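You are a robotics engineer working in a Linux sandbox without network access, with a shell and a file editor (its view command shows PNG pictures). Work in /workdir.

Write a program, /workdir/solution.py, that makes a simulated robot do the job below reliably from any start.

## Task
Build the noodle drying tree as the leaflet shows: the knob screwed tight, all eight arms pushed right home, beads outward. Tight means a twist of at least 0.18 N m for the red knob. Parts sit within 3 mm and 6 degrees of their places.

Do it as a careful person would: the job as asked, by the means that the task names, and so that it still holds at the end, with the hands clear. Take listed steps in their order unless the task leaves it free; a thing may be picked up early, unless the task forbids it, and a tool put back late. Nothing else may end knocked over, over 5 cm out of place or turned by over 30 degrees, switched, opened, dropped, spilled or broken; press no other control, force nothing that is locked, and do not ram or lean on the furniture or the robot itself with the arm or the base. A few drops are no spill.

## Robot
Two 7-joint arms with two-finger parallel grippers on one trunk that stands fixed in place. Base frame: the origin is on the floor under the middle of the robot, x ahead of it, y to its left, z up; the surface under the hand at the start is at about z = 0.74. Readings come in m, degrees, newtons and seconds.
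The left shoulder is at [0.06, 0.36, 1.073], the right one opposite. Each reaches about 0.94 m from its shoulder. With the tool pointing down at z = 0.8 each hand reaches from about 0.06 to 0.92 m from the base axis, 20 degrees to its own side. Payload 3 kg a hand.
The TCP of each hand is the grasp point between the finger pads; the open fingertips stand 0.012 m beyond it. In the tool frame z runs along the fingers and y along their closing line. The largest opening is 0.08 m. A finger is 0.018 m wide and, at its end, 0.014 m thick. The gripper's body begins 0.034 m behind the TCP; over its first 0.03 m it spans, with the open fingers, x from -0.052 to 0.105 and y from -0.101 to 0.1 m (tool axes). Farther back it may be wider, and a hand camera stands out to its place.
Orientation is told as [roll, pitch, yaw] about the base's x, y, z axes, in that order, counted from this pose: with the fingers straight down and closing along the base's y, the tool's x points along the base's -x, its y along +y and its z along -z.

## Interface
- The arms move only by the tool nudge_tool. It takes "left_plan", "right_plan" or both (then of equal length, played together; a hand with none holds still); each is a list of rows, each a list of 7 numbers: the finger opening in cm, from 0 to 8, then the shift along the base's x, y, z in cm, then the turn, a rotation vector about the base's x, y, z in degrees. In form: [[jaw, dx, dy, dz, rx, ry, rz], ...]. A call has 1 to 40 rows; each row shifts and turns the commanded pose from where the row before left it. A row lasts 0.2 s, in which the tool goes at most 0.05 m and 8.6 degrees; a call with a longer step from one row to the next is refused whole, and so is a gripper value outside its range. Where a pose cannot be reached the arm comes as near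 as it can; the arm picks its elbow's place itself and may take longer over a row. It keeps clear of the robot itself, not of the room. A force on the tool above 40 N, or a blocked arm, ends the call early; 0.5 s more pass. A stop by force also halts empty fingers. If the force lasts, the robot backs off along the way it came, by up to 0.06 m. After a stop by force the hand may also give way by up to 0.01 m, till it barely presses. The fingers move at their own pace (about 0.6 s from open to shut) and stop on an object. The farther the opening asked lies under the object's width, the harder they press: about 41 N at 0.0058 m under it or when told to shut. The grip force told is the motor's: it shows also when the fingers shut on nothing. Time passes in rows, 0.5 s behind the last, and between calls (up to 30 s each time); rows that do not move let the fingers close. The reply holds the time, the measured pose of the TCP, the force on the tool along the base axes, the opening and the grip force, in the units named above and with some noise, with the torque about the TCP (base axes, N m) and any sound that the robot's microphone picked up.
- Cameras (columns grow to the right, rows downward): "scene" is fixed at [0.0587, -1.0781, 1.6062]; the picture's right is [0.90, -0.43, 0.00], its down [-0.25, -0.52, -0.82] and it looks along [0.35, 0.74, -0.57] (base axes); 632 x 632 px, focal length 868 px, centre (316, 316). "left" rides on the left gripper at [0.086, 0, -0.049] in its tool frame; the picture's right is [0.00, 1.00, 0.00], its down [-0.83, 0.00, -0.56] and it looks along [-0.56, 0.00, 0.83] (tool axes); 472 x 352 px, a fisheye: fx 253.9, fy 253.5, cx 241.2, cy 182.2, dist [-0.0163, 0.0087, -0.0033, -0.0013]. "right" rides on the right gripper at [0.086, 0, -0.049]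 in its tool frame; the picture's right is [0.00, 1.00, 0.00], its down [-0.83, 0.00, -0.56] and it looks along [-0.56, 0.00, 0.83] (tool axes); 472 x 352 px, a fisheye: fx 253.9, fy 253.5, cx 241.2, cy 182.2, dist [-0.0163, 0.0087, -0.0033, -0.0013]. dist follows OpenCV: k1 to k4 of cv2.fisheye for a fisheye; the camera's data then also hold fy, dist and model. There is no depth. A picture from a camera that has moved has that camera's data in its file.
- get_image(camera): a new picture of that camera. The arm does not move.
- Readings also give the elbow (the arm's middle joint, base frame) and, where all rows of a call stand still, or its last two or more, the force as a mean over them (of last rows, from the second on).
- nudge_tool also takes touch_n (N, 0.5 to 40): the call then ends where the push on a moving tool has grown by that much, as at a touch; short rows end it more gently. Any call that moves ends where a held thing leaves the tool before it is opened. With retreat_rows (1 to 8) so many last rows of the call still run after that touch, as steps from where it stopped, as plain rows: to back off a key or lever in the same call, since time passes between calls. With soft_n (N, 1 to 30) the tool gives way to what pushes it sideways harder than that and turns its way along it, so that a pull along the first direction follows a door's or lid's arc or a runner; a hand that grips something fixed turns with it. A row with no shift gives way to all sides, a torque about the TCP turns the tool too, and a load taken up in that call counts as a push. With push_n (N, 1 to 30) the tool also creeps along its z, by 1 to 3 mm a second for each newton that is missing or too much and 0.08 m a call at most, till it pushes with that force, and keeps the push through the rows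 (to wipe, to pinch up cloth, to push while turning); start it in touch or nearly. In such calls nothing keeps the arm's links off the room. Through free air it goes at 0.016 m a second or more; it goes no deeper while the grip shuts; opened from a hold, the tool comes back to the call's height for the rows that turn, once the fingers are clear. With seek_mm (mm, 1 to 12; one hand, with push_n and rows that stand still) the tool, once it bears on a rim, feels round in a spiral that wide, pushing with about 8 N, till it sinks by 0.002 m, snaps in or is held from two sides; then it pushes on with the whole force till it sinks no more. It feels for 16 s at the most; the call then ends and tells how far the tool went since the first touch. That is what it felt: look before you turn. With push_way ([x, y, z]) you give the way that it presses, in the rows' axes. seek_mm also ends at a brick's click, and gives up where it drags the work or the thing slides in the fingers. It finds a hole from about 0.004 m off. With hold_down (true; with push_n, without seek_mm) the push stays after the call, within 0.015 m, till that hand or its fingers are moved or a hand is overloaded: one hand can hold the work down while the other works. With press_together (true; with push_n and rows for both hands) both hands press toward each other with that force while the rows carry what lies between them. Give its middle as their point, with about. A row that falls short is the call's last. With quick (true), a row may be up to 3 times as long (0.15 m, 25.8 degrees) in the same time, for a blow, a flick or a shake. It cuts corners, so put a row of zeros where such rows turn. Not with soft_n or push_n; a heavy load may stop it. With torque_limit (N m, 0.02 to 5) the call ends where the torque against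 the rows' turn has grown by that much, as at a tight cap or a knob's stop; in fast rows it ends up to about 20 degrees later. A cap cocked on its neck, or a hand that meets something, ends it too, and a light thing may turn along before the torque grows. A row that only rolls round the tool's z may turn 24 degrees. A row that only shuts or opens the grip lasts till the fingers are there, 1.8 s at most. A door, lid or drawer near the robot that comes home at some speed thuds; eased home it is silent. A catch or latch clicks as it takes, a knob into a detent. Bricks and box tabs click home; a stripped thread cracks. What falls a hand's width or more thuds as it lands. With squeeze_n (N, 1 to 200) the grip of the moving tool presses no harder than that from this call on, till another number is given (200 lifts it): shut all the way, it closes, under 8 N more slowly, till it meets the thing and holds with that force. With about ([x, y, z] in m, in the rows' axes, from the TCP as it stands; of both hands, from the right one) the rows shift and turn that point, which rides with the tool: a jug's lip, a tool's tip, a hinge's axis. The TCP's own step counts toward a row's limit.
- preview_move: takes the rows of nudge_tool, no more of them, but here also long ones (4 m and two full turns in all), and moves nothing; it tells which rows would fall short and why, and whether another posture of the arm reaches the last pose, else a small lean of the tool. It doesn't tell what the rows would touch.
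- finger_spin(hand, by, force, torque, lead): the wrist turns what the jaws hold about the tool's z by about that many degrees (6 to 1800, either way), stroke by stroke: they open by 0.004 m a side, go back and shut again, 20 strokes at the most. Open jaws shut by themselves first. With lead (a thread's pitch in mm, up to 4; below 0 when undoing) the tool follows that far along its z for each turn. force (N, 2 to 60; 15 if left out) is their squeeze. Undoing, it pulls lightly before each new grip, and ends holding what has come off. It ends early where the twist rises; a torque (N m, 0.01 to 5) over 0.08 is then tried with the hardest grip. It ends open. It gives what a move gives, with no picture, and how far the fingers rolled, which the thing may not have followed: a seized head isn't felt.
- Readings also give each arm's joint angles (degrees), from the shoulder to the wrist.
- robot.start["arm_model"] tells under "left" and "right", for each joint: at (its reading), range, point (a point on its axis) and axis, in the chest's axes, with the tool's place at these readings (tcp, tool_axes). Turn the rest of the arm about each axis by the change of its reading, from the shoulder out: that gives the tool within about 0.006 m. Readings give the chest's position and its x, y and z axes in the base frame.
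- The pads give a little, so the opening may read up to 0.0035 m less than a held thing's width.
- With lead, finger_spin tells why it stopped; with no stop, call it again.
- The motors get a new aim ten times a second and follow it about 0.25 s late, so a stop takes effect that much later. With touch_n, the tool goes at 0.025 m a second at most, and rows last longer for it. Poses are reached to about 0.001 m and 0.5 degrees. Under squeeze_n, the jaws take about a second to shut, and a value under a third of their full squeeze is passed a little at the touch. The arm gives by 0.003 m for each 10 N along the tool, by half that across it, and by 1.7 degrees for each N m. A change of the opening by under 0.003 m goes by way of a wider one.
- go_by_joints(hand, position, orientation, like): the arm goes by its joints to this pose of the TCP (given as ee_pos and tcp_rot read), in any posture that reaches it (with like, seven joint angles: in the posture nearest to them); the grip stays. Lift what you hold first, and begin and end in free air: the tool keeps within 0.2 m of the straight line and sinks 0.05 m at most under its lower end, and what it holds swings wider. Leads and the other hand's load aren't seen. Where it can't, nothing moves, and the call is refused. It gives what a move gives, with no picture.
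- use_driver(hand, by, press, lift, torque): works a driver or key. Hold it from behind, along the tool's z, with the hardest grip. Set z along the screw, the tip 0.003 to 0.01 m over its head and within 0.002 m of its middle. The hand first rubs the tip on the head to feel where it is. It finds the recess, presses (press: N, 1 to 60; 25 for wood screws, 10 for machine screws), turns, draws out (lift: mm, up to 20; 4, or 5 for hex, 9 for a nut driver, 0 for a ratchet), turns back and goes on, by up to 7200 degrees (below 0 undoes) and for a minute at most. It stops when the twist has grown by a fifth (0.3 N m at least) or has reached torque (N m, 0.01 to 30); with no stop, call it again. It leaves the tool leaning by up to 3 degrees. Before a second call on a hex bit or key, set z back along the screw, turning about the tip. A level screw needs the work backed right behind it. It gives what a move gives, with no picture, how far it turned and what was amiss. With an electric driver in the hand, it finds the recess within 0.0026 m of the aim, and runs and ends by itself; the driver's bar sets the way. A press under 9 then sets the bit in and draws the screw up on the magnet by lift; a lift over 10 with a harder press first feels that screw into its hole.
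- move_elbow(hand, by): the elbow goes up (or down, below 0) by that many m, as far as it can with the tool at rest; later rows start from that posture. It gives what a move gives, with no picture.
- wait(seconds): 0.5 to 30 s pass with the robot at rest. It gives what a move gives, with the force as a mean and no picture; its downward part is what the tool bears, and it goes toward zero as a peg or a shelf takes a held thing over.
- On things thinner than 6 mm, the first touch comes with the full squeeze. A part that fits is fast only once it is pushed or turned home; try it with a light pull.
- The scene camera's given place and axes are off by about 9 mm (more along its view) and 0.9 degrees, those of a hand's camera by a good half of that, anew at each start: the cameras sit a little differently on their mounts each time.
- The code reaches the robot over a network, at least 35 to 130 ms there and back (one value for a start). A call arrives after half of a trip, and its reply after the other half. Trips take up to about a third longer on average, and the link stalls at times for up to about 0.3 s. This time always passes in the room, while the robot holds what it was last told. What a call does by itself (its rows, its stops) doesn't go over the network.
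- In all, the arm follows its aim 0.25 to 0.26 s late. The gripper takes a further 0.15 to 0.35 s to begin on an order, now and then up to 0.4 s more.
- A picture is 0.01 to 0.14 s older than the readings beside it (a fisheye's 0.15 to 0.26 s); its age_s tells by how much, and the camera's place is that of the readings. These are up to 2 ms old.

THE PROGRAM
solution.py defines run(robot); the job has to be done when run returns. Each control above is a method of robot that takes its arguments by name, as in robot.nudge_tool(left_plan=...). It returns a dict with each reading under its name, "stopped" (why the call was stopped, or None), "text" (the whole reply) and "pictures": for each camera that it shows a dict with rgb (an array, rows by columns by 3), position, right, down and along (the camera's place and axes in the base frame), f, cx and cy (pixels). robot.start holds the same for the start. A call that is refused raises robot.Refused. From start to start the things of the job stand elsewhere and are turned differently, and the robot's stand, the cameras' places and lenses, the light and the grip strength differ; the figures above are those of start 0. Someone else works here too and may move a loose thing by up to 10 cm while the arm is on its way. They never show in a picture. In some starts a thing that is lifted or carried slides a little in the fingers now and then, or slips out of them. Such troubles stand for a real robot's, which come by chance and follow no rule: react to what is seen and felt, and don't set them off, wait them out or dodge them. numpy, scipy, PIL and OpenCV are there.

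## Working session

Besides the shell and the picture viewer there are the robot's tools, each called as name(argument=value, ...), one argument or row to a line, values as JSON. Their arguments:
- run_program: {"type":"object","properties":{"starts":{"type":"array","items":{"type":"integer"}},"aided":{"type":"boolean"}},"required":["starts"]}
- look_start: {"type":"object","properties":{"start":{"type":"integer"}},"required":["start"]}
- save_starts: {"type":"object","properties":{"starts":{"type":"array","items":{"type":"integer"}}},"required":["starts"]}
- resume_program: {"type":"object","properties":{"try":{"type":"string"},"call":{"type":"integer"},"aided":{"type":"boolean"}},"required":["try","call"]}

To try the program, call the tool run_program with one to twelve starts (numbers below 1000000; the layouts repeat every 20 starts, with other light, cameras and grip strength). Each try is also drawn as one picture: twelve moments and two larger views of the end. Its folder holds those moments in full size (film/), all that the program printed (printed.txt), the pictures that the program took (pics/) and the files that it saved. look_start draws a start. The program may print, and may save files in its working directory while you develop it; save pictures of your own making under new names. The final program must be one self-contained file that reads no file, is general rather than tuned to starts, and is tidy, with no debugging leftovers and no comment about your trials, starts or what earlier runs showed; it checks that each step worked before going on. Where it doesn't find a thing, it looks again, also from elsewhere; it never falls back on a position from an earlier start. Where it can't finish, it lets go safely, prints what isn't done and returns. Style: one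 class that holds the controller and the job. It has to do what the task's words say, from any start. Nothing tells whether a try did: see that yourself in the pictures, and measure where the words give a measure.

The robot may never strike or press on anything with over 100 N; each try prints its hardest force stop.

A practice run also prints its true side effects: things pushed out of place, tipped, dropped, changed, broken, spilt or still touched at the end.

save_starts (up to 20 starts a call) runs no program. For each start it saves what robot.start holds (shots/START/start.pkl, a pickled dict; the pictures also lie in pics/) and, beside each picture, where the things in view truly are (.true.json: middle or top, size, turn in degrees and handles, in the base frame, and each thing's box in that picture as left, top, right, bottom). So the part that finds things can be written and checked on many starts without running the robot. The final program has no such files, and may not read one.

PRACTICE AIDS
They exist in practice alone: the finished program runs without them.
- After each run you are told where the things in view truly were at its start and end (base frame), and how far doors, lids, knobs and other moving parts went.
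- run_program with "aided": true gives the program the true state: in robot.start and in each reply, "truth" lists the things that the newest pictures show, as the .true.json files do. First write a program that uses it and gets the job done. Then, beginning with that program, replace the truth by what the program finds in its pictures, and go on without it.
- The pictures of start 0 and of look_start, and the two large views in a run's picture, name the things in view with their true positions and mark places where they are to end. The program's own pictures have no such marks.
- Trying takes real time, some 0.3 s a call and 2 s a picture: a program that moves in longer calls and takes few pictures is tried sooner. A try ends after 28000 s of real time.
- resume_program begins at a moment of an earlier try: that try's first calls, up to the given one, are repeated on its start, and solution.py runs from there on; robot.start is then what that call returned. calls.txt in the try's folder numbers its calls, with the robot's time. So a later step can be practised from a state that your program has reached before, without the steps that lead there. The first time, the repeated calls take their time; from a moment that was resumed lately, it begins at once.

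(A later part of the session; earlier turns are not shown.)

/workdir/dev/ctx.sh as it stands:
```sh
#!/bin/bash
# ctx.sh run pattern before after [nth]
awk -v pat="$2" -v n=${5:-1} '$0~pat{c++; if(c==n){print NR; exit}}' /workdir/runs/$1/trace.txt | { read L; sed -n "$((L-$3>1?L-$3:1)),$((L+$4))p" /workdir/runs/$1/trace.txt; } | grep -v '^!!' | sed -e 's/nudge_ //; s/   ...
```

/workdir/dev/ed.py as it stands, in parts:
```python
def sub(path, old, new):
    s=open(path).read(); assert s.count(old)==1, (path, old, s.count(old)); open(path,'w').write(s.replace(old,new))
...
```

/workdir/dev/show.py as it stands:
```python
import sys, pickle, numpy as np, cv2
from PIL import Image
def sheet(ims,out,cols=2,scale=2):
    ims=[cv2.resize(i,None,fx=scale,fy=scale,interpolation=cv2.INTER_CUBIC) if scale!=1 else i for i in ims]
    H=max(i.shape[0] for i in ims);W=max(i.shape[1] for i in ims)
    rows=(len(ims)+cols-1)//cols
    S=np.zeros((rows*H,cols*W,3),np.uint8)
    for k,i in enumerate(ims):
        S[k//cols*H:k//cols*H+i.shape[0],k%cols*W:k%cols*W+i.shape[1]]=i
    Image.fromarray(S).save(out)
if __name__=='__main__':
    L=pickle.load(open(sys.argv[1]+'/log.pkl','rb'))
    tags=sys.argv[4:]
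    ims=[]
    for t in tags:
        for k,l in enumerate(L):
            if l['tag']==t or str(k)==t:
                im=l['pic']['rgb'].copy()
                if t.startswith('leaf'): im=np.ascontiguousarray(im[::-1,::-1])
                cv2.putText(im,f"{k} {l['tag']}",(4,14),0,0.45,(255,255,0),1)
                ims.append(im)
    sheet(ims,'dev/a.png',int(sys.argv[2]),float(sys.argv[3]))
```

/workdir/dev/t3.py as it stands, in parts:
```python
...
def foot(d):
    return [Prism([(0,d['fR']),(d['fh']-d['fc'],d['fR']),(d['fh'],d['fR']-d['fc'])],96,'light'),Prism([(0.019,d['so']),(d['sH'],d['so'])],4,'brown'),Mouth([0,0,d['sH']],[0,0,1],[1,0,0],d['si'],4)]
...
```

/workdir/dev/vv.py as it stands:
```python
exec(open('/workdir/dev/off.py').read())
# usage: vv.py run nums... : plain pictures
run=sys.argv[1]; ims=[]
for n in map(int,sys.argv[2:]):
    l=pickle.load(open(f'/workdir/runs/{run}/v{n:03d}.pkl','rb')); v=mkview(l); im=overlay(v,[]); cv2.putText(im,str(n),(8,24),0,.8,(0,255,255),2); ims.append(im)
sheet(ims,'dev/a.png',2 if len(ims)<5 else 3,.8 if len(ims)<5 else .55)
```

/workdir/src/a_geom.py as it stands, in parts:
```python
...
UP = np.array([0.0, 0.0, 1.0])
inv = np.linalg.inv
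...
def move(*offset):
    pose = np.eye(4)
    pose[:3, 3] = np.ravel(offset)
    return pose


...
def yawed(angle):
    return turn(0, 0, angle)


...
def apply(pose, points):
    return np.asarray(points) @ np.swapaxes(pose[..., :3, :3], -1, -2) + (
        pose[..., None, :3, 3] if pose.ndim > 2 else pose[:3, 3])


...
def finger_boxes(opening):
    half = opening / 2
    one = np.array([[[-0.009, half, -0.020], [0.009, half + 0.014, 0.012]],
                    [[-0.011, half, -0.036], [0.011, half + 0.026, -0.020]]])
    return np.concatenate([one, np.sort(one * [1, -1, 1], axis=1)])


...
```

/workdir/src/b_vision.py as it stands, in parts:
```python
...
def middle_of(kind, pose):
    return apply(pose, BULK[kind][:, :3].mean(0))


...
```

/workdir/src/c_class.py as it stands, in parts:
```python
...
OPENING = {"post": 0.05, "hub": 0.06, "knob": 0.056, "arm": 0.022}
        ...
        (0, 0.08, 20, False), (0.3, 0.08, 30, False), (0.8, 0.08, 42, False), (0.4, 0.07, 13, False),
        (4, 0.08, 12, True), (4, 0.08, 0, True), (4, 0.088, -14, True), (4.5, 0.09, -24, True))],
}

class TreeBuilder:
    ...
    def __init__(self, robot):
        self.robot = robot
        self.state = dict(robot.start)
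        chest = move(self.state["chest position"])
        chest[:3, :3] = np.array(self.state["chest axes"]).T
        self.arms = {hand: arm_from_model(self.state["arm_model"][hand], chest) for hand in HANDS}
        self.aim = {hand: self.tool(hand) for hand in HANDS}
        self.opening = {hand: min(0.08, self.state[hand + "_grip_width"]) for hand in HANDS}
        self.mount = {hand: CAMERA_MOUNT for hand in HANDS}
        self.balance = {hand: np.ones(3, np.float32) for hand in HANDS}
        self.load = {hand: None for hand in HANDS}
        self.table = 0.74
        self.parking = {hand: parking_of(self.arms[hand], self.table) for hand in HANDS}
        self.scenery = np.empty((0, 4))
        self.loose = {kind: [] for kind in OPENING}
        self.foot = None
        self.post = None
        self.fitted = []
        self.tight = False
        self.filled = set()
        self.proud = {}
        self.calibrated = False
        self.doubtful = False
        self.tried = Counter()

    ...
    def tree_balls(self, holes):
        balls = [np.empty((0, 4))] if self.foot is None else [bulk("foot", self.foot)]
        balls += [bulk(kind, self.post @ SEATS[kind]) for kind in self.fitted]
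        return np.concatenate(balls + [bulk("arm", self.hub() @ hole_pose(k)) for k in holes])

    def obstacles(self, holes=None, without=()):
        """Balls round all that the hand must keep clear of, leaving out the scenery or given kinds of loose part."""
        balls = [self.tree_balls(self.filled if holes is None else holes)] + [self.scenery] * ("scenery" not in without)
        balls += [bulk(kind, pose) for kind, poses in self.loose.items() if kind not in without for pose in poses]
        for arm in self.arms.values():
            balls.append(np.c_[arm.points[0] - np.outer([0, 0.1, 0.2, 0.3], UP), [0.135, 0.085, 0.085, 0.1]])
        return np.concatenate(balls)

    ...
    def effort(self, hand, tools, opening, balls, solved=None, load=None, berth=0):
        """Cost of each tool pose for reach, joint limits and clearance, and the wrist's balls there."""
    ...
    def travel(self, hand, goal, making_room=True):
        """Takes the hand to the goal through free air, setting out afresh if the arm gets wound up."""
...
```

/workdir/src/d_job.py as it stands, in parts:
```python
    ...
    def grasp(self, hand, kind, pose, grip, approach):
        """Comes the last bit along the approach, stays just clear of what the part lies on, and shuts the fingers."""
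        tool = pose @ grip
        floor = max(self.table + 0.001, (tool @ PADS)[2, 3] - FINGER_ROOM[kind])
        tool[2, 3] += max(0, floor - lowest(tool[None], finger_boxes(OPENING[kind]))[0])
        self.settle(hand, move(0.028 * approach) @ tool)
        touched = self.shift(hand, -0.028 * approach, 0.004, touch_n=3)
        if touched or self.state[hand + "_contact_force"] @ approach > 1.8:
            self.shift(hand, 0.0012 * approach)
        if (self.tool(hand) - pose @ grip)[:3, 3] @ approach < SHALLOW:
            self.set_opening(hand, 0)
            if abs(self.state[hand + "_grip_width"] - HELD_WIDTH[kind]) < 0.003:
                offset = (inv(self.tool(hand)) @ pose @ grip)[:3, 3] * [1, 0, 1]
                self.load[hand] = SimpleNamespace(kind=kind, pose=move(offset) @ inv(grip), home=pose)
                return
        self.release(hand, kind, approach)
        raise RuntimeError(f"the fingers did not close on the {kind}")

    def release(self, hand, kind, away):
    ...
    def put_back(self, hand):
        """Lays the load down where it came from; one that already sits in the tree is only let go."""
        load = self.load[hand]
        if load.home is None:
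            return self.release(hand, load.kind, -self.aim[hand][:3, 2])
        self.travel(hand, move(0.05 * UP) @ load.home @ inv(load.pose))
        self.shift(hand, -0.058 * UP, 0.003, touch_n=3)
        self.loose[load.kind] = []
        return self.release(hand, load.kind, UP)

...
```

View /workdir/start0/pics/000_scene.png

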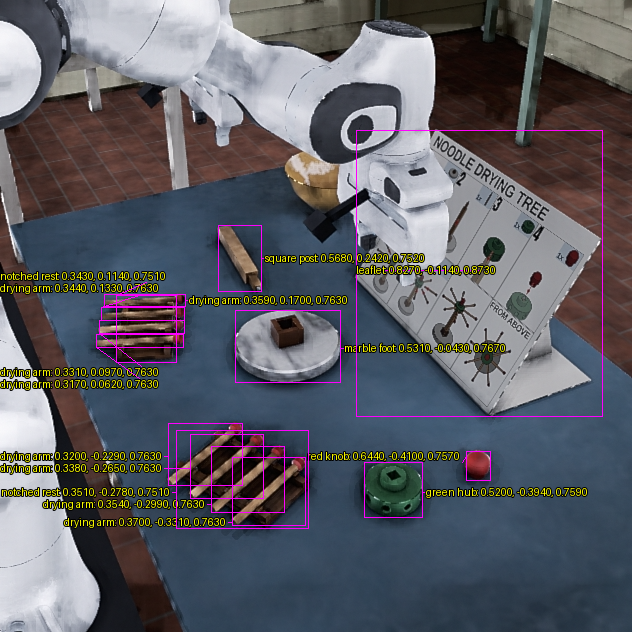

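```bash
cd /workdir; python3 dev/vv.py 034_start30 73 74 75; cat dev/off.py | head -60
```

```text
import sys,pickle,time,glob
exec(open('/workdir/src/a_geom.py').read()+open('/workdir/src/b_vision.py').read()+open('/workdir/src/c_class.py').read()+''.join(open(f).read() for f in sorted(glob.glob('/workdir/src/d_*.py'))))
sys.path.insert(0,'/workdir/dev')
from show import sheet
np.set_printoptions(linewidth=200,suppress=True,precision=2)
LAY=pickle.load(open('/workdir/dev/lay.pkl','rb'))
def tool(r,h):
    M=move(r[h+'_ee_pos']); M[:3,:3]=Rotation.from_euler('xyz',r[h+'_tcp_rot'],degrees=True).as_matrix(); return M@DOWN
def mkview(l,mount=CAMERA_MOUNT):
    p,h,r=l['pic'],l['cam'],l['read']
    lens=SimpleNamespace(focal=np.array([p['f'],p['fy']]),centre=np.array([p['cx'],p['cy']]),dist=np.array(p['dist']))
    rgb=p['rgb'].astype(np.float32); m=(rgb[...,2]>1.25*rgb[...,0])&(rgb[...,2]>1.08*rgb[...,1])&(rgb.sum(2)>100)
    if m.mean()>.05: rgb=rgb*(TABLE_COLOUR/np.median(rgb[m],0)).astype(np.float32)
    clear=clear_pixels(lens,rgb.shape[:2],mount,r[h+'_grip_width'])
    return SimpleNamespace(hand=h,tool=tool(r,h),lens=lens,rgb=rgb,tints=tints(rgb),clear=clear,well_clear=cv2.erode(clear,np.ones((19,19))))
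def truth(i):
    D=LAY[i]; out={}
    for k,n in dict(foot='marble foot',hub='green hub',knob='red knob').items(): x=D[n][0]; out[k]=[move(*x['centre'][:2],.74)@yawed(x['yaw'])]
    x=D['square post'][0]; out['post']=[move(x['centre'])@yawed(x['yaw']+180)@LYING@move(0,0,-.1155)]
    out['arm']=[move(x['centre'])@yawed(x['yaw']+90)@LYING@move(0,0,-.069) for x in D['drying arm']]
    return out
def overlay(view,items,g=.75):
    im=(255*(np.clip(view.rgb,0,255)/255)**g*(.6+.4*view.clear[...,None])).astype(np.uint8); im=cv2.resize(im,None,fx=2,fy=2,interpolation=cv2.INTER_CUBIC)
    for shape,pose in items:
        for q in outline(shape,pose,view)[1]: cv2.circle(im,tuple(np.round(((q+.5)*2-.5)*8).astype(int).tolist()),7,(255,255,0),-1,cv2.LINE_AA,3)
    return im

def builder(path):
    b=TreeBuilder.__new__(TreeBuilder); b.__dict__.update(pickle.load(open(path,'rb'))); return b
def vload(run,n,b):
    l=pickle.load(open(f'/workdir/runs/{run}/v{n:03d}.pkl','rb')); v=mkview(l,b.mount[l['cam']]); v.raw=l; return v
def P(M): return f"{np.round(M[:3,3]*1000,1)}z{np.round(M[:3,2],3)}x{heading(M[:3,0]):.1f}"
def F(r): return f"sup {r.support:.2f} sh{r.shares} sc {r.scatter:.2f} d{r.values}"
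def crop(im,view,point,half=110):
    q=(project(view.lens,point[None])[0]*2).astype(int); im=np.pad(im,((half,half),(half,half),(0,0))); q=np.clip(q,0,[943,703]); return im[q[1]:q[1]+2*half,q[0]:q[0]+2*half]
```

View /workdir/dev/a.png

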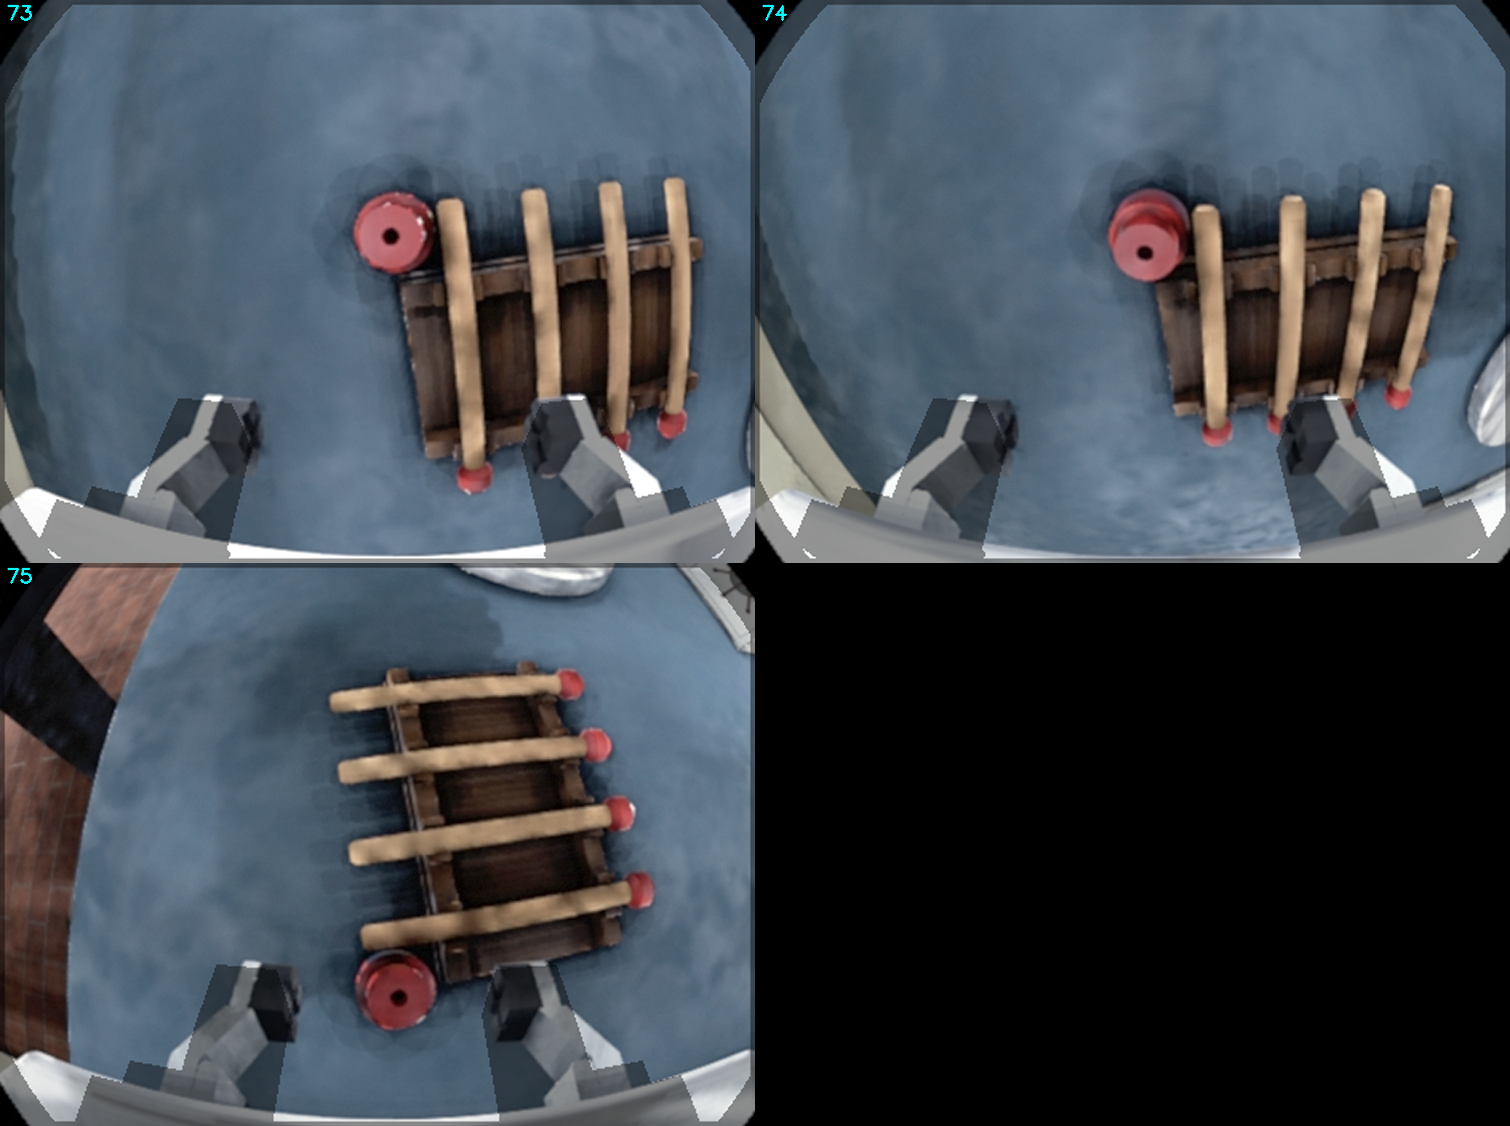

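```bash
cd /workdir; grep -n "SETBACK\|DONE" runs/034_start23/trace.txt | cut -c1-170; W=200 dev/ctx.sh 034_start23 "SETBACK.*did not close on the arm" 12 1;  W=200 dev/ctx.sh 034_start23 "SETBACK.*did not close on the arm" 12 1 2
```

```text
95:take_stock DONE stock call 118 (10.5s)
120:SETBACK RuntimeError('test drop post') ['fit_upright', 'carry_on', 'line_up', 'travel', '_pl']
187:fit_upright DONE post call 211 (1.8s)
202:SETBACK RuntimeError('test drop hub') ['fit_upright', 'carry_on', 'line_up', 'travel', '_pl']
267:fit_upright DONE hub call 291 (2.3s)
281:SETBACK RuntimeError('test drop knob') ['fit_knob', 'carry_on', 'line_up', 'travel', '_pl']
325:SETBACK RuntimeError('test drop knob') ['fit_knob', 'carry_on', 'line_up', 'travel', '_pl']
413:fit_knob DONE knob call 432 (3.4s)
427:SETBACK RuntimeError('test drop arm') ['fit_arm', 'line_up', 'travel', '_pl']
519:fit_arm DONE arm 1 call 521 (6.1s)
556:fit_arm DONE arm 2 call 550 (3.8s)
573:SETBACK RuntimeError('test drop arm') ['fit_arm', 'line_up', 'travel', '_pl']
641:SETBACK RuntimeError('the fingers did not close on the arm') ['fit_arm', '_f', 'fetch', 'grasp']
710:SETBACK RuntimeError('the fingers did not close on the arm') ['fit_arm', '_f', 'fetch', 'grasp']
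805:fit_arm DONE arm 3 call 789 (6.0s)
821:SETBACK RuntimeError('the fingers did not close on the arm') ['fit_arm', '_f', 'fetch', 'grasp']
914:fit_arm DONE arm 4 call 888 (5.4s)
954:fit_arm DONE arm 5 call 918 (3.1s)
972:SETBACK RuntimeError('test drop arm') ['fit_arm', 'line_up', 'travel', '_pl']
1029:SETBACK RuntimeError('the fingers did not close on the arm') ['fit_arm', '_f', 'fetch', 'grasp']
1093:SETBACK RuntimeError('the fingers did not close on the arm') ['fit_arm', '_f', 'fetch', 'grasp']
1152:SETBACK RuntimeError('the fingers did not close on the arm') ['fit_arm', '_f', 'fetch', 'grasp']
1216:SETBACK RuntimeError('the fingers did not close on the arm') ['fit_arm', '_f', 'fetch', 'grasp']
1273:SETBACK RuntimeError('the fingers did not close on the arm') ['fit_arm', '_f', 'fetch', 'grasp']
1363:fit_arm DONE arm 6 call 1317 (7.9s)
1375:SETBACK RuntimeError('the fingers did not close on the arm') ['fit_arm', '_f', 'fetch', 'grasp']
plan_arm right hole 6 rod 5 grip [-3.9 0. 70.9]z[ 0.97 0. -0.23]x180.0 roll 12 cost 2.0 
 #622 t1086 l n23 p[ 361.5 498.6 1138.7] F[0.3, -0.3, -0.7] w0.0796 
 #624 t1092 r n22 p[369.7 224.8 828. ] F[0.9, -0.8, 0.2] w0.0221 
 #626 picture 114 right arm [-25.64 -9.36 58.16] tilt 104 TH [577. 80.] -28.0 0:0.2/2 1:0.2/2
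refine arm sup 0.80 sh[0.78 0.93] sc 0.44 d[ 0.64 0.53 0.01 -0. -0. 0.02] [301.5 243.1 781.5]z[ 0.95 -0.2 -0.26]x129.2 
 #627 t1095 r n7 p[369.4 227.1 797.6] F[-1.3, 0.7, -0.3] w0.0221 {'tn': 6} 
 #628 t1096 r n2 p[368.9 228.3 797.6] F[-1.0, 0.1, -0.7] w0.0221 
 #629 t1098 r n9 p[367.7 227.7 780. ] F[0.7, -0.8, -0.5] w0.0222 {'tn': 3} row 7: touch 
 #630 t1099 r n2 p[368.8 228.5 781.1] F[0.2, -1.0, 0.0] w0.0221 
 #631 t1100 r n4 p[368.8 228.5 781.1] F[0.9, 0.5, 1.1] w0.0221 
 #632 t1102 r n7 p[370.3 228.4 830.7] F[0.3, -0.1, 0.4] w0.0221 
SETBACK RuntimeError('the fingers did not close on the arm') ['fit_arm', '_f', 'fetch', 'grasp']
STEP call 632 t1102
plan_arm left hole 6 rod 2 grip [-3.9 0. 70.9]z[ 0.97 0. -0.23]x180.0 roll 12 cost 2.1 
 #692 t1188 r n12 p[ 363.7 -503. 1137.2] F[0.4, 0.4, -0.2] w0.0798 
 #694 t1192 l n13 p[369.1 225.9 824.4] F[-1.6, 0.1, 1.4] w0.0221 
 #696 picture 127 left arm [-24.25 -9.64 54.76] tilt 104 TH [577. 80.] -28.0 0:0.2/2 1:0.2/2
refine arm sup 0.86 sh[0.85 0.91] sc 0.28 d[ 0.54 0.27 0.01 -0. -0.01 0.26] [301.5 242.7 780.9]z[ 0.95 -0.2 -0.26]x129.4 
 #697 t1195 l n7 p[370.5 226.3 795.7] F[0.4, -0.9, -0.4] w0.0221 {'tn': 6} 
 #698 t1196 l n2 p[369.2 227.3 797.3] F[0.5, 0.1, -0.4] w0.0221 
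 #699 t1198 l n9 p[370.1 227.2 778.6] F[0.1, 1.0, 0.3] w0.0221 {'tn': 3} row 7: touch 
 #700 t1199 l n2 p[369.1 227.9 779.6] F[0.1, -1.3, 0.5] w0.0221 
 #701 t1200 l n4 p[369.1 227.8 779.6] F[0.7, 0.0, -0.5] w0.0221 
 #702 t1202 l n7 p[369. 228.2 829.6] F[-0.3, 0.4, 0.2] w0.0221 
SETBACK RuntimeError('the fingers did not close on the arm') ['fit_arm', '_f', 'fetch', 'grasp']
STEP call 702 t1202
```

```bash
cd /workdir; W=200 dev/ctx.sh 034_start23 "SETBACK.*did not close on the arm" 9 0 4;  W=200 dev/ctx.sh 034_start23 "SETBACK.*did not close on the arm" 9 0 5; W=200 dev/ctx.sh 034_start23 "SETBACK.*did not close on the arm" 9 0 9; grep -n "picture" runs/034_start23/trace.txt | sed -n '175,180p' | cut -c1-100
```

```text
 #983 t1652 r n23 p[335.9 260.4 825.5] F[0.1, -0.1, 0.3] w0.022 
 #985 picture 179 right arm [-11.52 0.04 62.4 ] tilt 90 TH [577. 80.] -28.0 0:0.2/2 4:0.6/2 6:-0.3/2 1:0.2/2 7:0.5/2
refine arm sup 0.76 sh[0.77 0.68] sc 0.38 d[ 0.52 0.13 -0.01 0. 0. 0.04] [259.2 279.3 762.5]z[ 0.97 -0.23 0. ]x-103.3 
 #986 t1656 r n8 p[338.2 260.5 793.4] F[-0.2, -0.2, -0.8] w0.022 {'tn': 6} 
 #987 t1658 r n9 p[338.6 260.8 778.3] F[0.1, -0.4, -0.2] w0.022 {'tn': 3} row 6: touch 
 #988 t1659 r n2 p[338.8 260.3 779.7] F[0.0, 0.8, -1.1] w0.022 
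 #989 t1660 r n4 p[338.9 260.3 779.7] F[-0.7, -0.2, -0.2] w0.022 
 #990 t1662 r n7 p[337.9 261.1 831. ] F[-0.2, 0.0, 0.4] w0.022 
SETBACK RuntimeError('the fingers did not close on the arm') ['fit_arm', '_f', 'fetch', 'grasp']
refine arm sup 0.78 sh[0.84 0.17] sc 0.21 d[ 1.33 -0.51 -0.01 -0. -0. -0.6 ] [301.7 241.8 779.6]z[ 0.96 -0.19 -0.21]x124.0 
 #1050 t1754 l n7 p[369.7 227.9 798.4] F[0.8, 0.1, 0.7] w0.0221 {'tn': 6} 
 #1051 t1755 l n2 p[369.6 228.1 799.5] F[-0.9, 0.6, -0.2] w0.0221 
 #1052 t1756 l n2 p[370.4 227.6 799.5] F[-1.2, 0.2, 0.5] w0.0221 
 #1053 t1759 l n9 p[370.4 227.1 777.6] F[0.3, 0.6, 1.2] w0.0221 {'tn': 3} row 8: touch 
 #1054 t1760 l n2 p[370.9 228.2 778.6] F[-0.3, 0.7, -0.7] w0.0221 
 #1055 t1761 l n4 p[370.9 228.1 778.6] F[0.1, 0.4, 0.1] w0.0221 
 #1056 t1763 l n7 p[371. 225.5 828.8] F[0.8, -0.2, 0.1] w0.0221 
SETBACK RuntimeError('the fingers did not close on the arm') ['fit_arm', '_f', 'fetch', 'grasp']
 #1319 t2181 r n25 p[368.9 228.4 827.7] F[-0.3, -0.9, -1.1] w0.0219 
 #1321 picture 239 right arm [-26.25 -11.88 58.14] tilt 104 TH [577. 80.] -28.0 0:0.2/2 5:0.2/2 4:0.6/2 6:-0.3/2 1:0.2/2 7:-0.4/2
refine arm sup 0.82 sh[0.82 0.83] sc 0.30 d[ 0.01 0.63 0.01 -0. -0. -0.45] [300.6 243.2 779.9]z[ 0.95 -0.19 -0.24]x128.0 
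 #1322 t2184 r n7 p[369.1 228.4 797.2] F[0.3, -1.0, 0.3] w0.0219 {'tn': 6} 
 #1323 t2186 r n9 p[368.7 228.5 778.3] F[0.1, 0.0, 1.0] w0.0219 {'tn': 3} row 8: touch 
 #1324 t2187 r n2 p[368.9 228.9 779.3] F[-0.3, -0.4, -0.3] w0.0219 
 #1325 t2188 r n4 p[368.8 228.9 779.3] F[-0.5, -0.5, -0.2] w0.0219 
 #1326 t2191 r n7 p[369.3 228.3 829.2] F[0.0, 0.0, 0.6] w0.0219 
SETBACK RuntimeError('the fingers did not close on the arm') ['fit_arm', '_f', 'fetch', 'grasp']
1004:  #965 picture 175 right  TRUE hub [577.  80.] -28.0 0:0.2/2 4:0.6/2 6:-0.3/2 1:0.2/2 7:0.5/2
1006:  #969 picture 176 right  TRUE hub [577.  80.] -28.0 0:0.2/2 4:0.6/2 6:-0.3/2 1:0.2/2 7:0.5/2
1011:  #975 picture 177 left  TRUE hub [577.  80.] -28.0 0:0.2/2 4:0.6/2 6:-0.3/2 1:0.2/2 7:0.5/2
1013:  #979 picture 178 left  TRUE hub [577.  80.] -28.0 0:0.2/2 4:0.6/2 6:-0.3/2 1:0.2/2 7:0.5/2
1021:  #985 picture 179 right drying arm in tool [-11.52   0.04  62.4 ] tilt 90 TRUE hub [577.  80.]
1032:  #994 picture 180 right  TRUE hub [577.  80.] -28.0 0:0.2/2 4:0.6/2 6:-0.3/2 1:0.2/2 7:0.5/2
```

```bash
cd /workdir; python3 dev/vv.py 034_start23 114 177 179 239
```

```text
(no output)
```

View /workdir/dev/a.png

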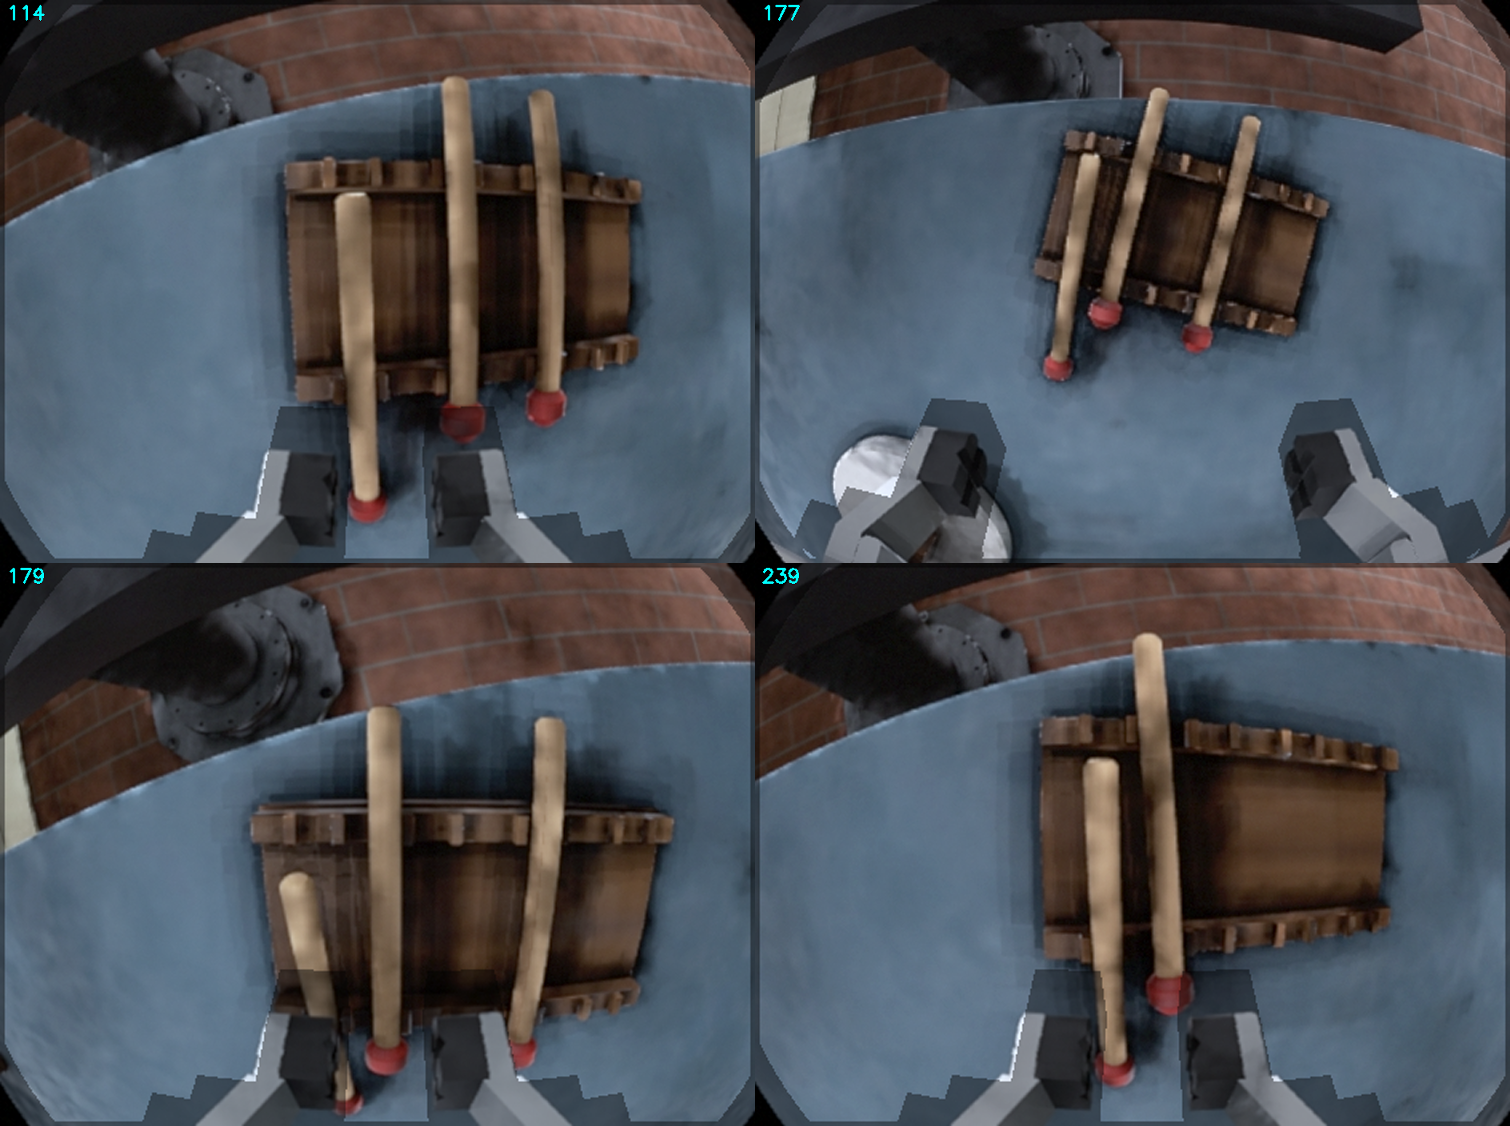

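```bash
cd /workdir; grep -n "SETBACK\|DONE" runs/034_start29/trace.txt | cut -c1-170 | head -20; W=200 dev/ctx.sh 034_start29 "SETBACK.*does not sit" 16 8;  grep -n "SETBACK\|DONE" runs/034_start31/trace.txt | cut -c1-170 | head -20
```

```text
94:take_stock DONE stock call 116 (10.8s)
118:SETBACK RuntimeError('test drop post') ['fit_upright', 'carry_on', 'line_up', 'travel', '_pl']
185:fit_upright DONE post call 208 (3.1s)
199:SETBACK RuntimeError('test drop hub') ['fit_upright', 'carry_on', 'line_up', 'travel', '_pl']
266:fit_upright DONE hub call 290 (3.5s)
280:SETBACK RuntimeError('test drop knob') ['fit_knob', 'carry_on', 'line_up', 'travel', '_pl']
358:SETBACK RuntimeError('test drop knob') ['fit_knob', 'carry_on', 'line_up', 'travel', '_pl']
444:SETBACK RuntimeError('the knob does not sit in the fingers as it should') ['fit_knob', 'carry_on', 'line_up', '_measure_load', 'measure_load']
536:SETBACK RuntimeError('the knob does not sit in the fingers as it should') ['fit_knob', 'carry_on', 'line_up', '_measure_load', 'measure_load']
633:SETBACK RuntimeError('the knob does not sit in the fingers as it should') ['fit_knob', 'carry_on', 'line_up', '_measure_load', 'measure_load']
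730:SETBACK RuntimeError('the knob does not sit in the fingers as it should') ['fit_knob', 'carry_on', 'line_up', '_measure_load', 'measure_load']
822:SETBACK RuntimeError('the knob slipped out of the fingers') ['fit_knob', 'carry_on', 'line_up', 'travel', '_pl', 'play', 'check_load']
909:fit_knob DONE knob call 730 (3.9s)
923:SETBACK RuntimeError('test drop arm') ['fit_arm', 'line_up', 'travel', '_pl']
1013:fit_arm DONE arm 1 call 819 (8.2s)
1048:fit_arm DONE arm 2 call 845 (4.3s)
1062:SETBACK RuntimeError('test drop arm') ['fit_arm', 'line_up', 'travel', '_pl']
1158:fit_arm DONE arm 3 call 948 (5.4s)
1197:fit_arm DONE arm 4 call 977 (4.1s)
1238:fit_arm DONE arm 5 call 1009 (3.2s)
 #388 t541 r n29 p[ 709.2 -331.4 818.3] F[-0.5, 0.6, -0.3] w0.0562 
 #390 picture 75 right TH [580. 23.] 121.0 
refine knob sup 0.97 sh[0.97] sc 0.18 d[-0.19 -0.13 -0. -0. -0. 0.06] [ 723.7 -340.5 768.5]z[-0.67 0.37 -0.65]x-28.7 
 #391 t545 r n8 p[ 709.4 -331.5 786.3] F[-0.4, 1.1, -0.1] w0.0562 {'tn': 6} 
 #392 t546 r n2 p[ 708.6 -332.3 786.5] F[0.5, 0.6, -0.2] w0.0562 
 #393 t548 r n9 p[ 709.3 -331.5 758.9] F[-0.3, 0.3, -0.1] w0.0562 {'tn': 3} 
 #394 t550 r n4 p[ 709.3 -331.6 758.7] F[0.3, -0.3, 0.4] w0.0303 
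 #395 t552 r n7 p[ 709.5 -331.9 798. ] F[1.2, 0.2, -0.2] w0.0303 
 #397 t558 r n26 p[ 581.1 19. 1058.5] F[0.4, 0.5, -0.2] w0.0303 
 #398 t560 move_e r n0 p[ 580.8 18.9 1058.4] F[-0.6, -0.3, -0.3] w0.0303 {'by': 0.10799069446969223} 
 #400 picture 76 right red knob in tool [ 2.3 -0.05 3.67] tilt 4 TH [580. 23.] 121.0 
measure_load knob n1 first sup 0.96 sh[0.96] sc 0.35 change [0. 0.01 0.46][ 0. -0. 0.]
 #401 t564 r n8 p[ 580.7 18.2 1028.3] F[0.7, 0.4, 0.0] w0.0303 {'tn': 5} 
 #403 picture 77 right red knob in tool [2.4 0.16 3.33] tilt 4 TH [580. 23.] 121.0 
measure_load knob n46 first sup 0.00 sh[0.] sc inf change [ 0. -0. 0.][ 0. 0. -0.]
SETBACK RuntimeError('the knob does not sit in the fingers as it should') ['fit_knob', 'carry_on', 'line_up', '_measure_load', 'measure_load']
STEP call 403 t565
route_costs r n5 worst 2.3 cost 4.4 
route_costs r n21 worst 0.9 cost 1.7 
 #405 t574 r n38 p[ 708.9 -334. 809. ] F[-0.9, -0.4, 0.1] w0.0303 
 #406 t579 r n21 p[ 709.2 -333.7 758.4] F[0.0, -0.9, 0.5] w0.0303 {'tn': 3} row 20: touch 
 #407 t580 r n4 p[ 709.2 -333.7 758.4] F[-0.5, -1.0, 0.0] w0.0564 
 #408 t583 r n7 p[ 709.2 -333.5 807.7] F[0.5, 0.5, 0.0] w0.0564 
STEP call 408 t583
94:take_stock DONE stock call 116 (10.8s)
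119:SETBACK RuntimeError('test drop post') ['fit_upright', 'carry_on', 'line_up', 'travel', '_pl']
185:fit_upright DONE post call 208 (1.9s)
201:SETBACK RuntimeError('test drop hub') ['fit_upright', 'carry_on', 'line_up', 'travel', '_pl']
268:fit_upright DONE hub call 293 (2.5s)
281:SETBACK RuntimeError('test drop knob') ['fit_knob', 'carry_on', 'line_up', 'travel', '_pl']
323:SETBACK RuntimeError('test drop knob') ['fit_knob', 'carry_on', 'line_up', 'travel', '_pl']
405:fit_knob DONE knob call 399 (6.8s)
416:SETBACK RuntimeError('no free way for the right arm') ['put_back', 'travel']
426:SETBACK RuntimeError('no free way for the right arm') ['put_back', 'travel']
436:SETBACK RuntimeError('no free way for the right arm') ['put_back', 'travel']
446:SETBACK RuntimeError('no free way for the right arm') ['put_back', 'travel']
456:SETBACK RuntimeError('no free way for the right arm') ['put_back', 'travel']
466:SETBACK RuntimeError('no free way for the right arm') ['put_back', 'travel']
476:SETBACK RuntimeError('no free way for the right arm') ['put_back', 'travel']
486:SETBACK RuntimeError('no free way for the right arm') ['put_back', 'travel']
496:SETBACK RuntimeError('no free way for the right arm') ['put_back', 'travel']
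506:SETBACK RuntimeError('no free way for the right arm') ['put_back', 'travel']
516:SETBACK RuntimeError('no free way for the right arm') ['put_back', 'travel']
526:SETBACK RuntimeError('no free way for the right arm') ['put_back', 'travel']
```

```bash
cd /workdir; W=220 Q=1 dev/ctx.sh 034_start31 "SETBACK.*no free way" 22 2; python3 dev/vv.py 034_start29 75 76 77; ls runs/034_start31/step*pkl | tail -15 | head -4; cat dev/ed.py
```

```text
route_costs r n60 worst 3.2 cost 5.6 
 #390 t556 r n40 p[ 654.8 -412.1 1160.5] F[0.5, -1.4, -0.1] w0.0558 q[-13 43 12 40 2 132 16] 
 #391 t562 r n29 p[ 855.8 -430. 816.7] F[-0.1, -0.1, 0.8] w0.0558 q[-18 74 8 44 46 70 69] 
 #393 picture 75 right TH [582. -14.] -129.0 
refine knob sup 0.95 sh[0.95] sc 0.10 d[-0.46 0.23 0.01 -0. -0. 0.05] [ 859.7 -425.1 773.3]z[-0.09 -0.01 -1. ]x4.9 
 #394 t566 r n8 p[ 856.2 -431.3 784. ] F[-0.8, 0.3, -0.3] w0.0558 q[-18 81 8 37 45 71 70] {'tn': 6} 
 #395 t567 r n2 p[ 856.9 -429.4 785.4] F[0.0, -0.3, -0.4] w0.0558 q[-18 82 8 35 45 72 71] 
 #396 t568 r n2 p[ 857. -429. 785.1] F[-0.1, -0.5, 0.2] w0.0558 q[-18 82 8 35 45 72 71] 
 #397 t571 r n9 p[ 854.3 -428.2 756.6] F[-0.5, 0.0, -0.1] w0.0558 q[-23 90 31 28 20 70 75] {'tn': 3} 
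 #398 t573 r n4 p[ 854.5 -428.8 756.9] F[-0.1, -0.5, -0.9] w0.0309 q[-23 91 30 27 20 70 75] 
 #399 t575 r n7 p[ 857.1 -427.9 797.5] F[-0.8, 0.2, -0.9] w0.0309 q[-30 82 38 42 13 65 78] 
fit_knob DONE knob call 399 
STEP call 399 t575
route_costs r n5 worst 104.3 cost 110.6 
route_costs r n45 worst 96.3 cost 76.1 
route_costs r n90 worst 96.3 cost 76.1 
 #401 t584 r n12 p[ 708.4 -450.4 1140.1] F[0.6, 0.3, -0.5] w0.0309 q[-63 27 52 93 31 72 81] 
 #402 t588 go_by_ r n0 p[ 359.8 -499.6 1139.7] F[-0.6, -0.5, 0.0] w0.0309 q[-18 -42 -6 146 -4 76 -21] 
unwind right 
route_costs r n10 worst 106.1 cost 110.4 
route_costs r n36 worst 96.6 cost 75.9 
route_costs r n72 worst 96.6 cost 75.9 
SETBACK RuntimeError('no free way for the right arm') ['put_back', 'travel']
STEP call 402 t588
route_costs r n10 worst 106.1 cost 110.4 
runs/034_start31/step0351.pkl
runs/034_start31/step0359.pkl
runs/034_start31/step0379.pkl
runs/034_start31/step0399.pkl
def sub(path, old, new):
    s=open(path).read(); assert s.count(old)==1, (path, old, s.count(old)); open(path,'w').write(s.replace(old,new))
A='/workdir/src/a_geom.py'; B='/workdir/src/b_vision.py'; C='/workdir/src/c_class.py'; D='/workdir/src/d_job.py'; H='/workdir/dev/hooks.py'
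```

View /workdir/dev/a.png

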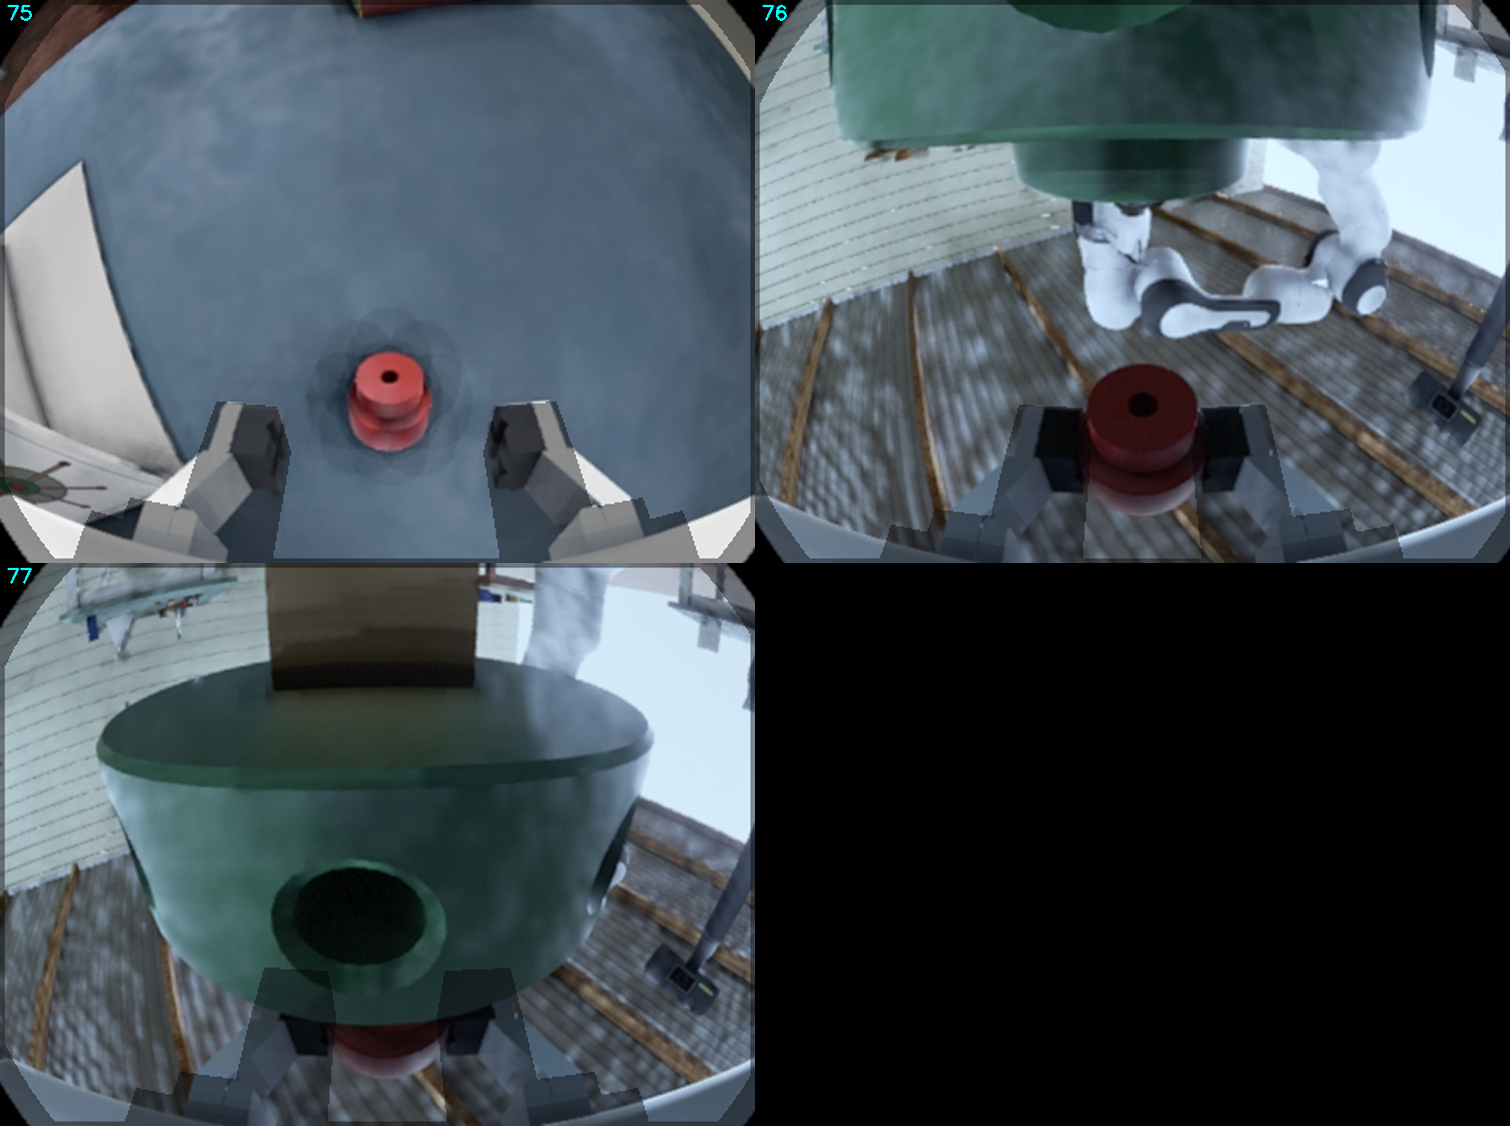

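```bash
cd /workdir; cp -r src dev/src_034; cat > /tmp/e.py <<'EOF'
import sys; sys.path.insert(0,'/workdir/dev')
from ed import *
sub(C,"""        (4, 0.08, 12, True), (4, 0.08, 0, True), (4, 0.088, -14, True), (4.5, 0.09, -24, True))],
""","""        (4, 0.08, 12, True), (4, 0.08, 0, True), (4, 0.088, -14, True), (4.5, 0.09, -24, True),
        (10, 0.103, 20, False), (10, 0.052, 13, False))],
""")
sub(C,"""        self.scenery = np.empty((0, 4))
        self.loose""","""        self.scenery = np.empty((0, 4))
        self.snags = []
        self.loose""")
sub(C,"""        balls = [self.tree_balls(self.filled if holes is None else holes)] + [self.scenery] * ("scenery" not in without)
""","""        balls = [self.tree_balls(self.filled if holes is None else holes)]
        balls += [self.scenery, *self.snags] * ("scenery" not in without)
""")
sub(D,'''        """Comes the last bit along the approach, stays just clear of what the part lies on, and shuts the fingers."""
''','''        """Comes the last bit along the approach, stays just clear of what the part lies on, and shuts the fingers.
        Where that fails, the fingers' places count as snags, so that the next grip is another one."""
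''')
sub(D,"""                self.load[hand] = SimpleNamespace(kind=kind, pose=move(offset) @ inv(grip), home=pose)
                return
""","""                self.load[hand] = SimpleNamespace(kind=kind, pose=move(offset) @ inv(grip), home=pose)
                self.snags = []
                return
        self.snags.append(np.c_[apply(tool, finger_boxes(OPENING[kind])[::2].mean(1)), [0.005, 0.005]])
""")
sub(D,'''        """Lays the load down where it came from; one that already sits in the tree is only let go."""
''','''        """Lays the load down where it came from or, if the hand does not get there, turned or nearer to the foot.
        A load that already sits in the tree is only let go."""
''')
sub(D,"""        self.travel(hand, move(0.05 * UP) @ load.home @ inv(load.pose))
""","""        middle = middle_of(load.kind, load.home)
        inward = (self.foot[:3, 3] - middle) * [1, 1, 0]
        tools = np.array([move(middle + share * inward) @ yawed(yaw) @ move(-middle) @ load.home @ inv(load.pose)
                          for share in (0, 0.2, 0.4) for yaw in range(0, 360, 30)])
        cost = self.effort(hand, tools, OPENING[load.kind], self.obstacles(), load=load)[0]
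        cost += [10 * (number > 0) + 12 * self.tried[load, number] for number in range(len(tools))]
        self.tried[load, cost.argmin()] += 1
        self.travel(hand, move(0.05 * UP) @ tools[cost.argmin()])
""")
EOF
python3 - <<'EOF'
from types import SimpleNamespace
try: hash(SimpleNamespace(a=1))
except Exception as e: print(e)
EOF
```

```text
unhashable type: 'types.SimpleNamespace'
```

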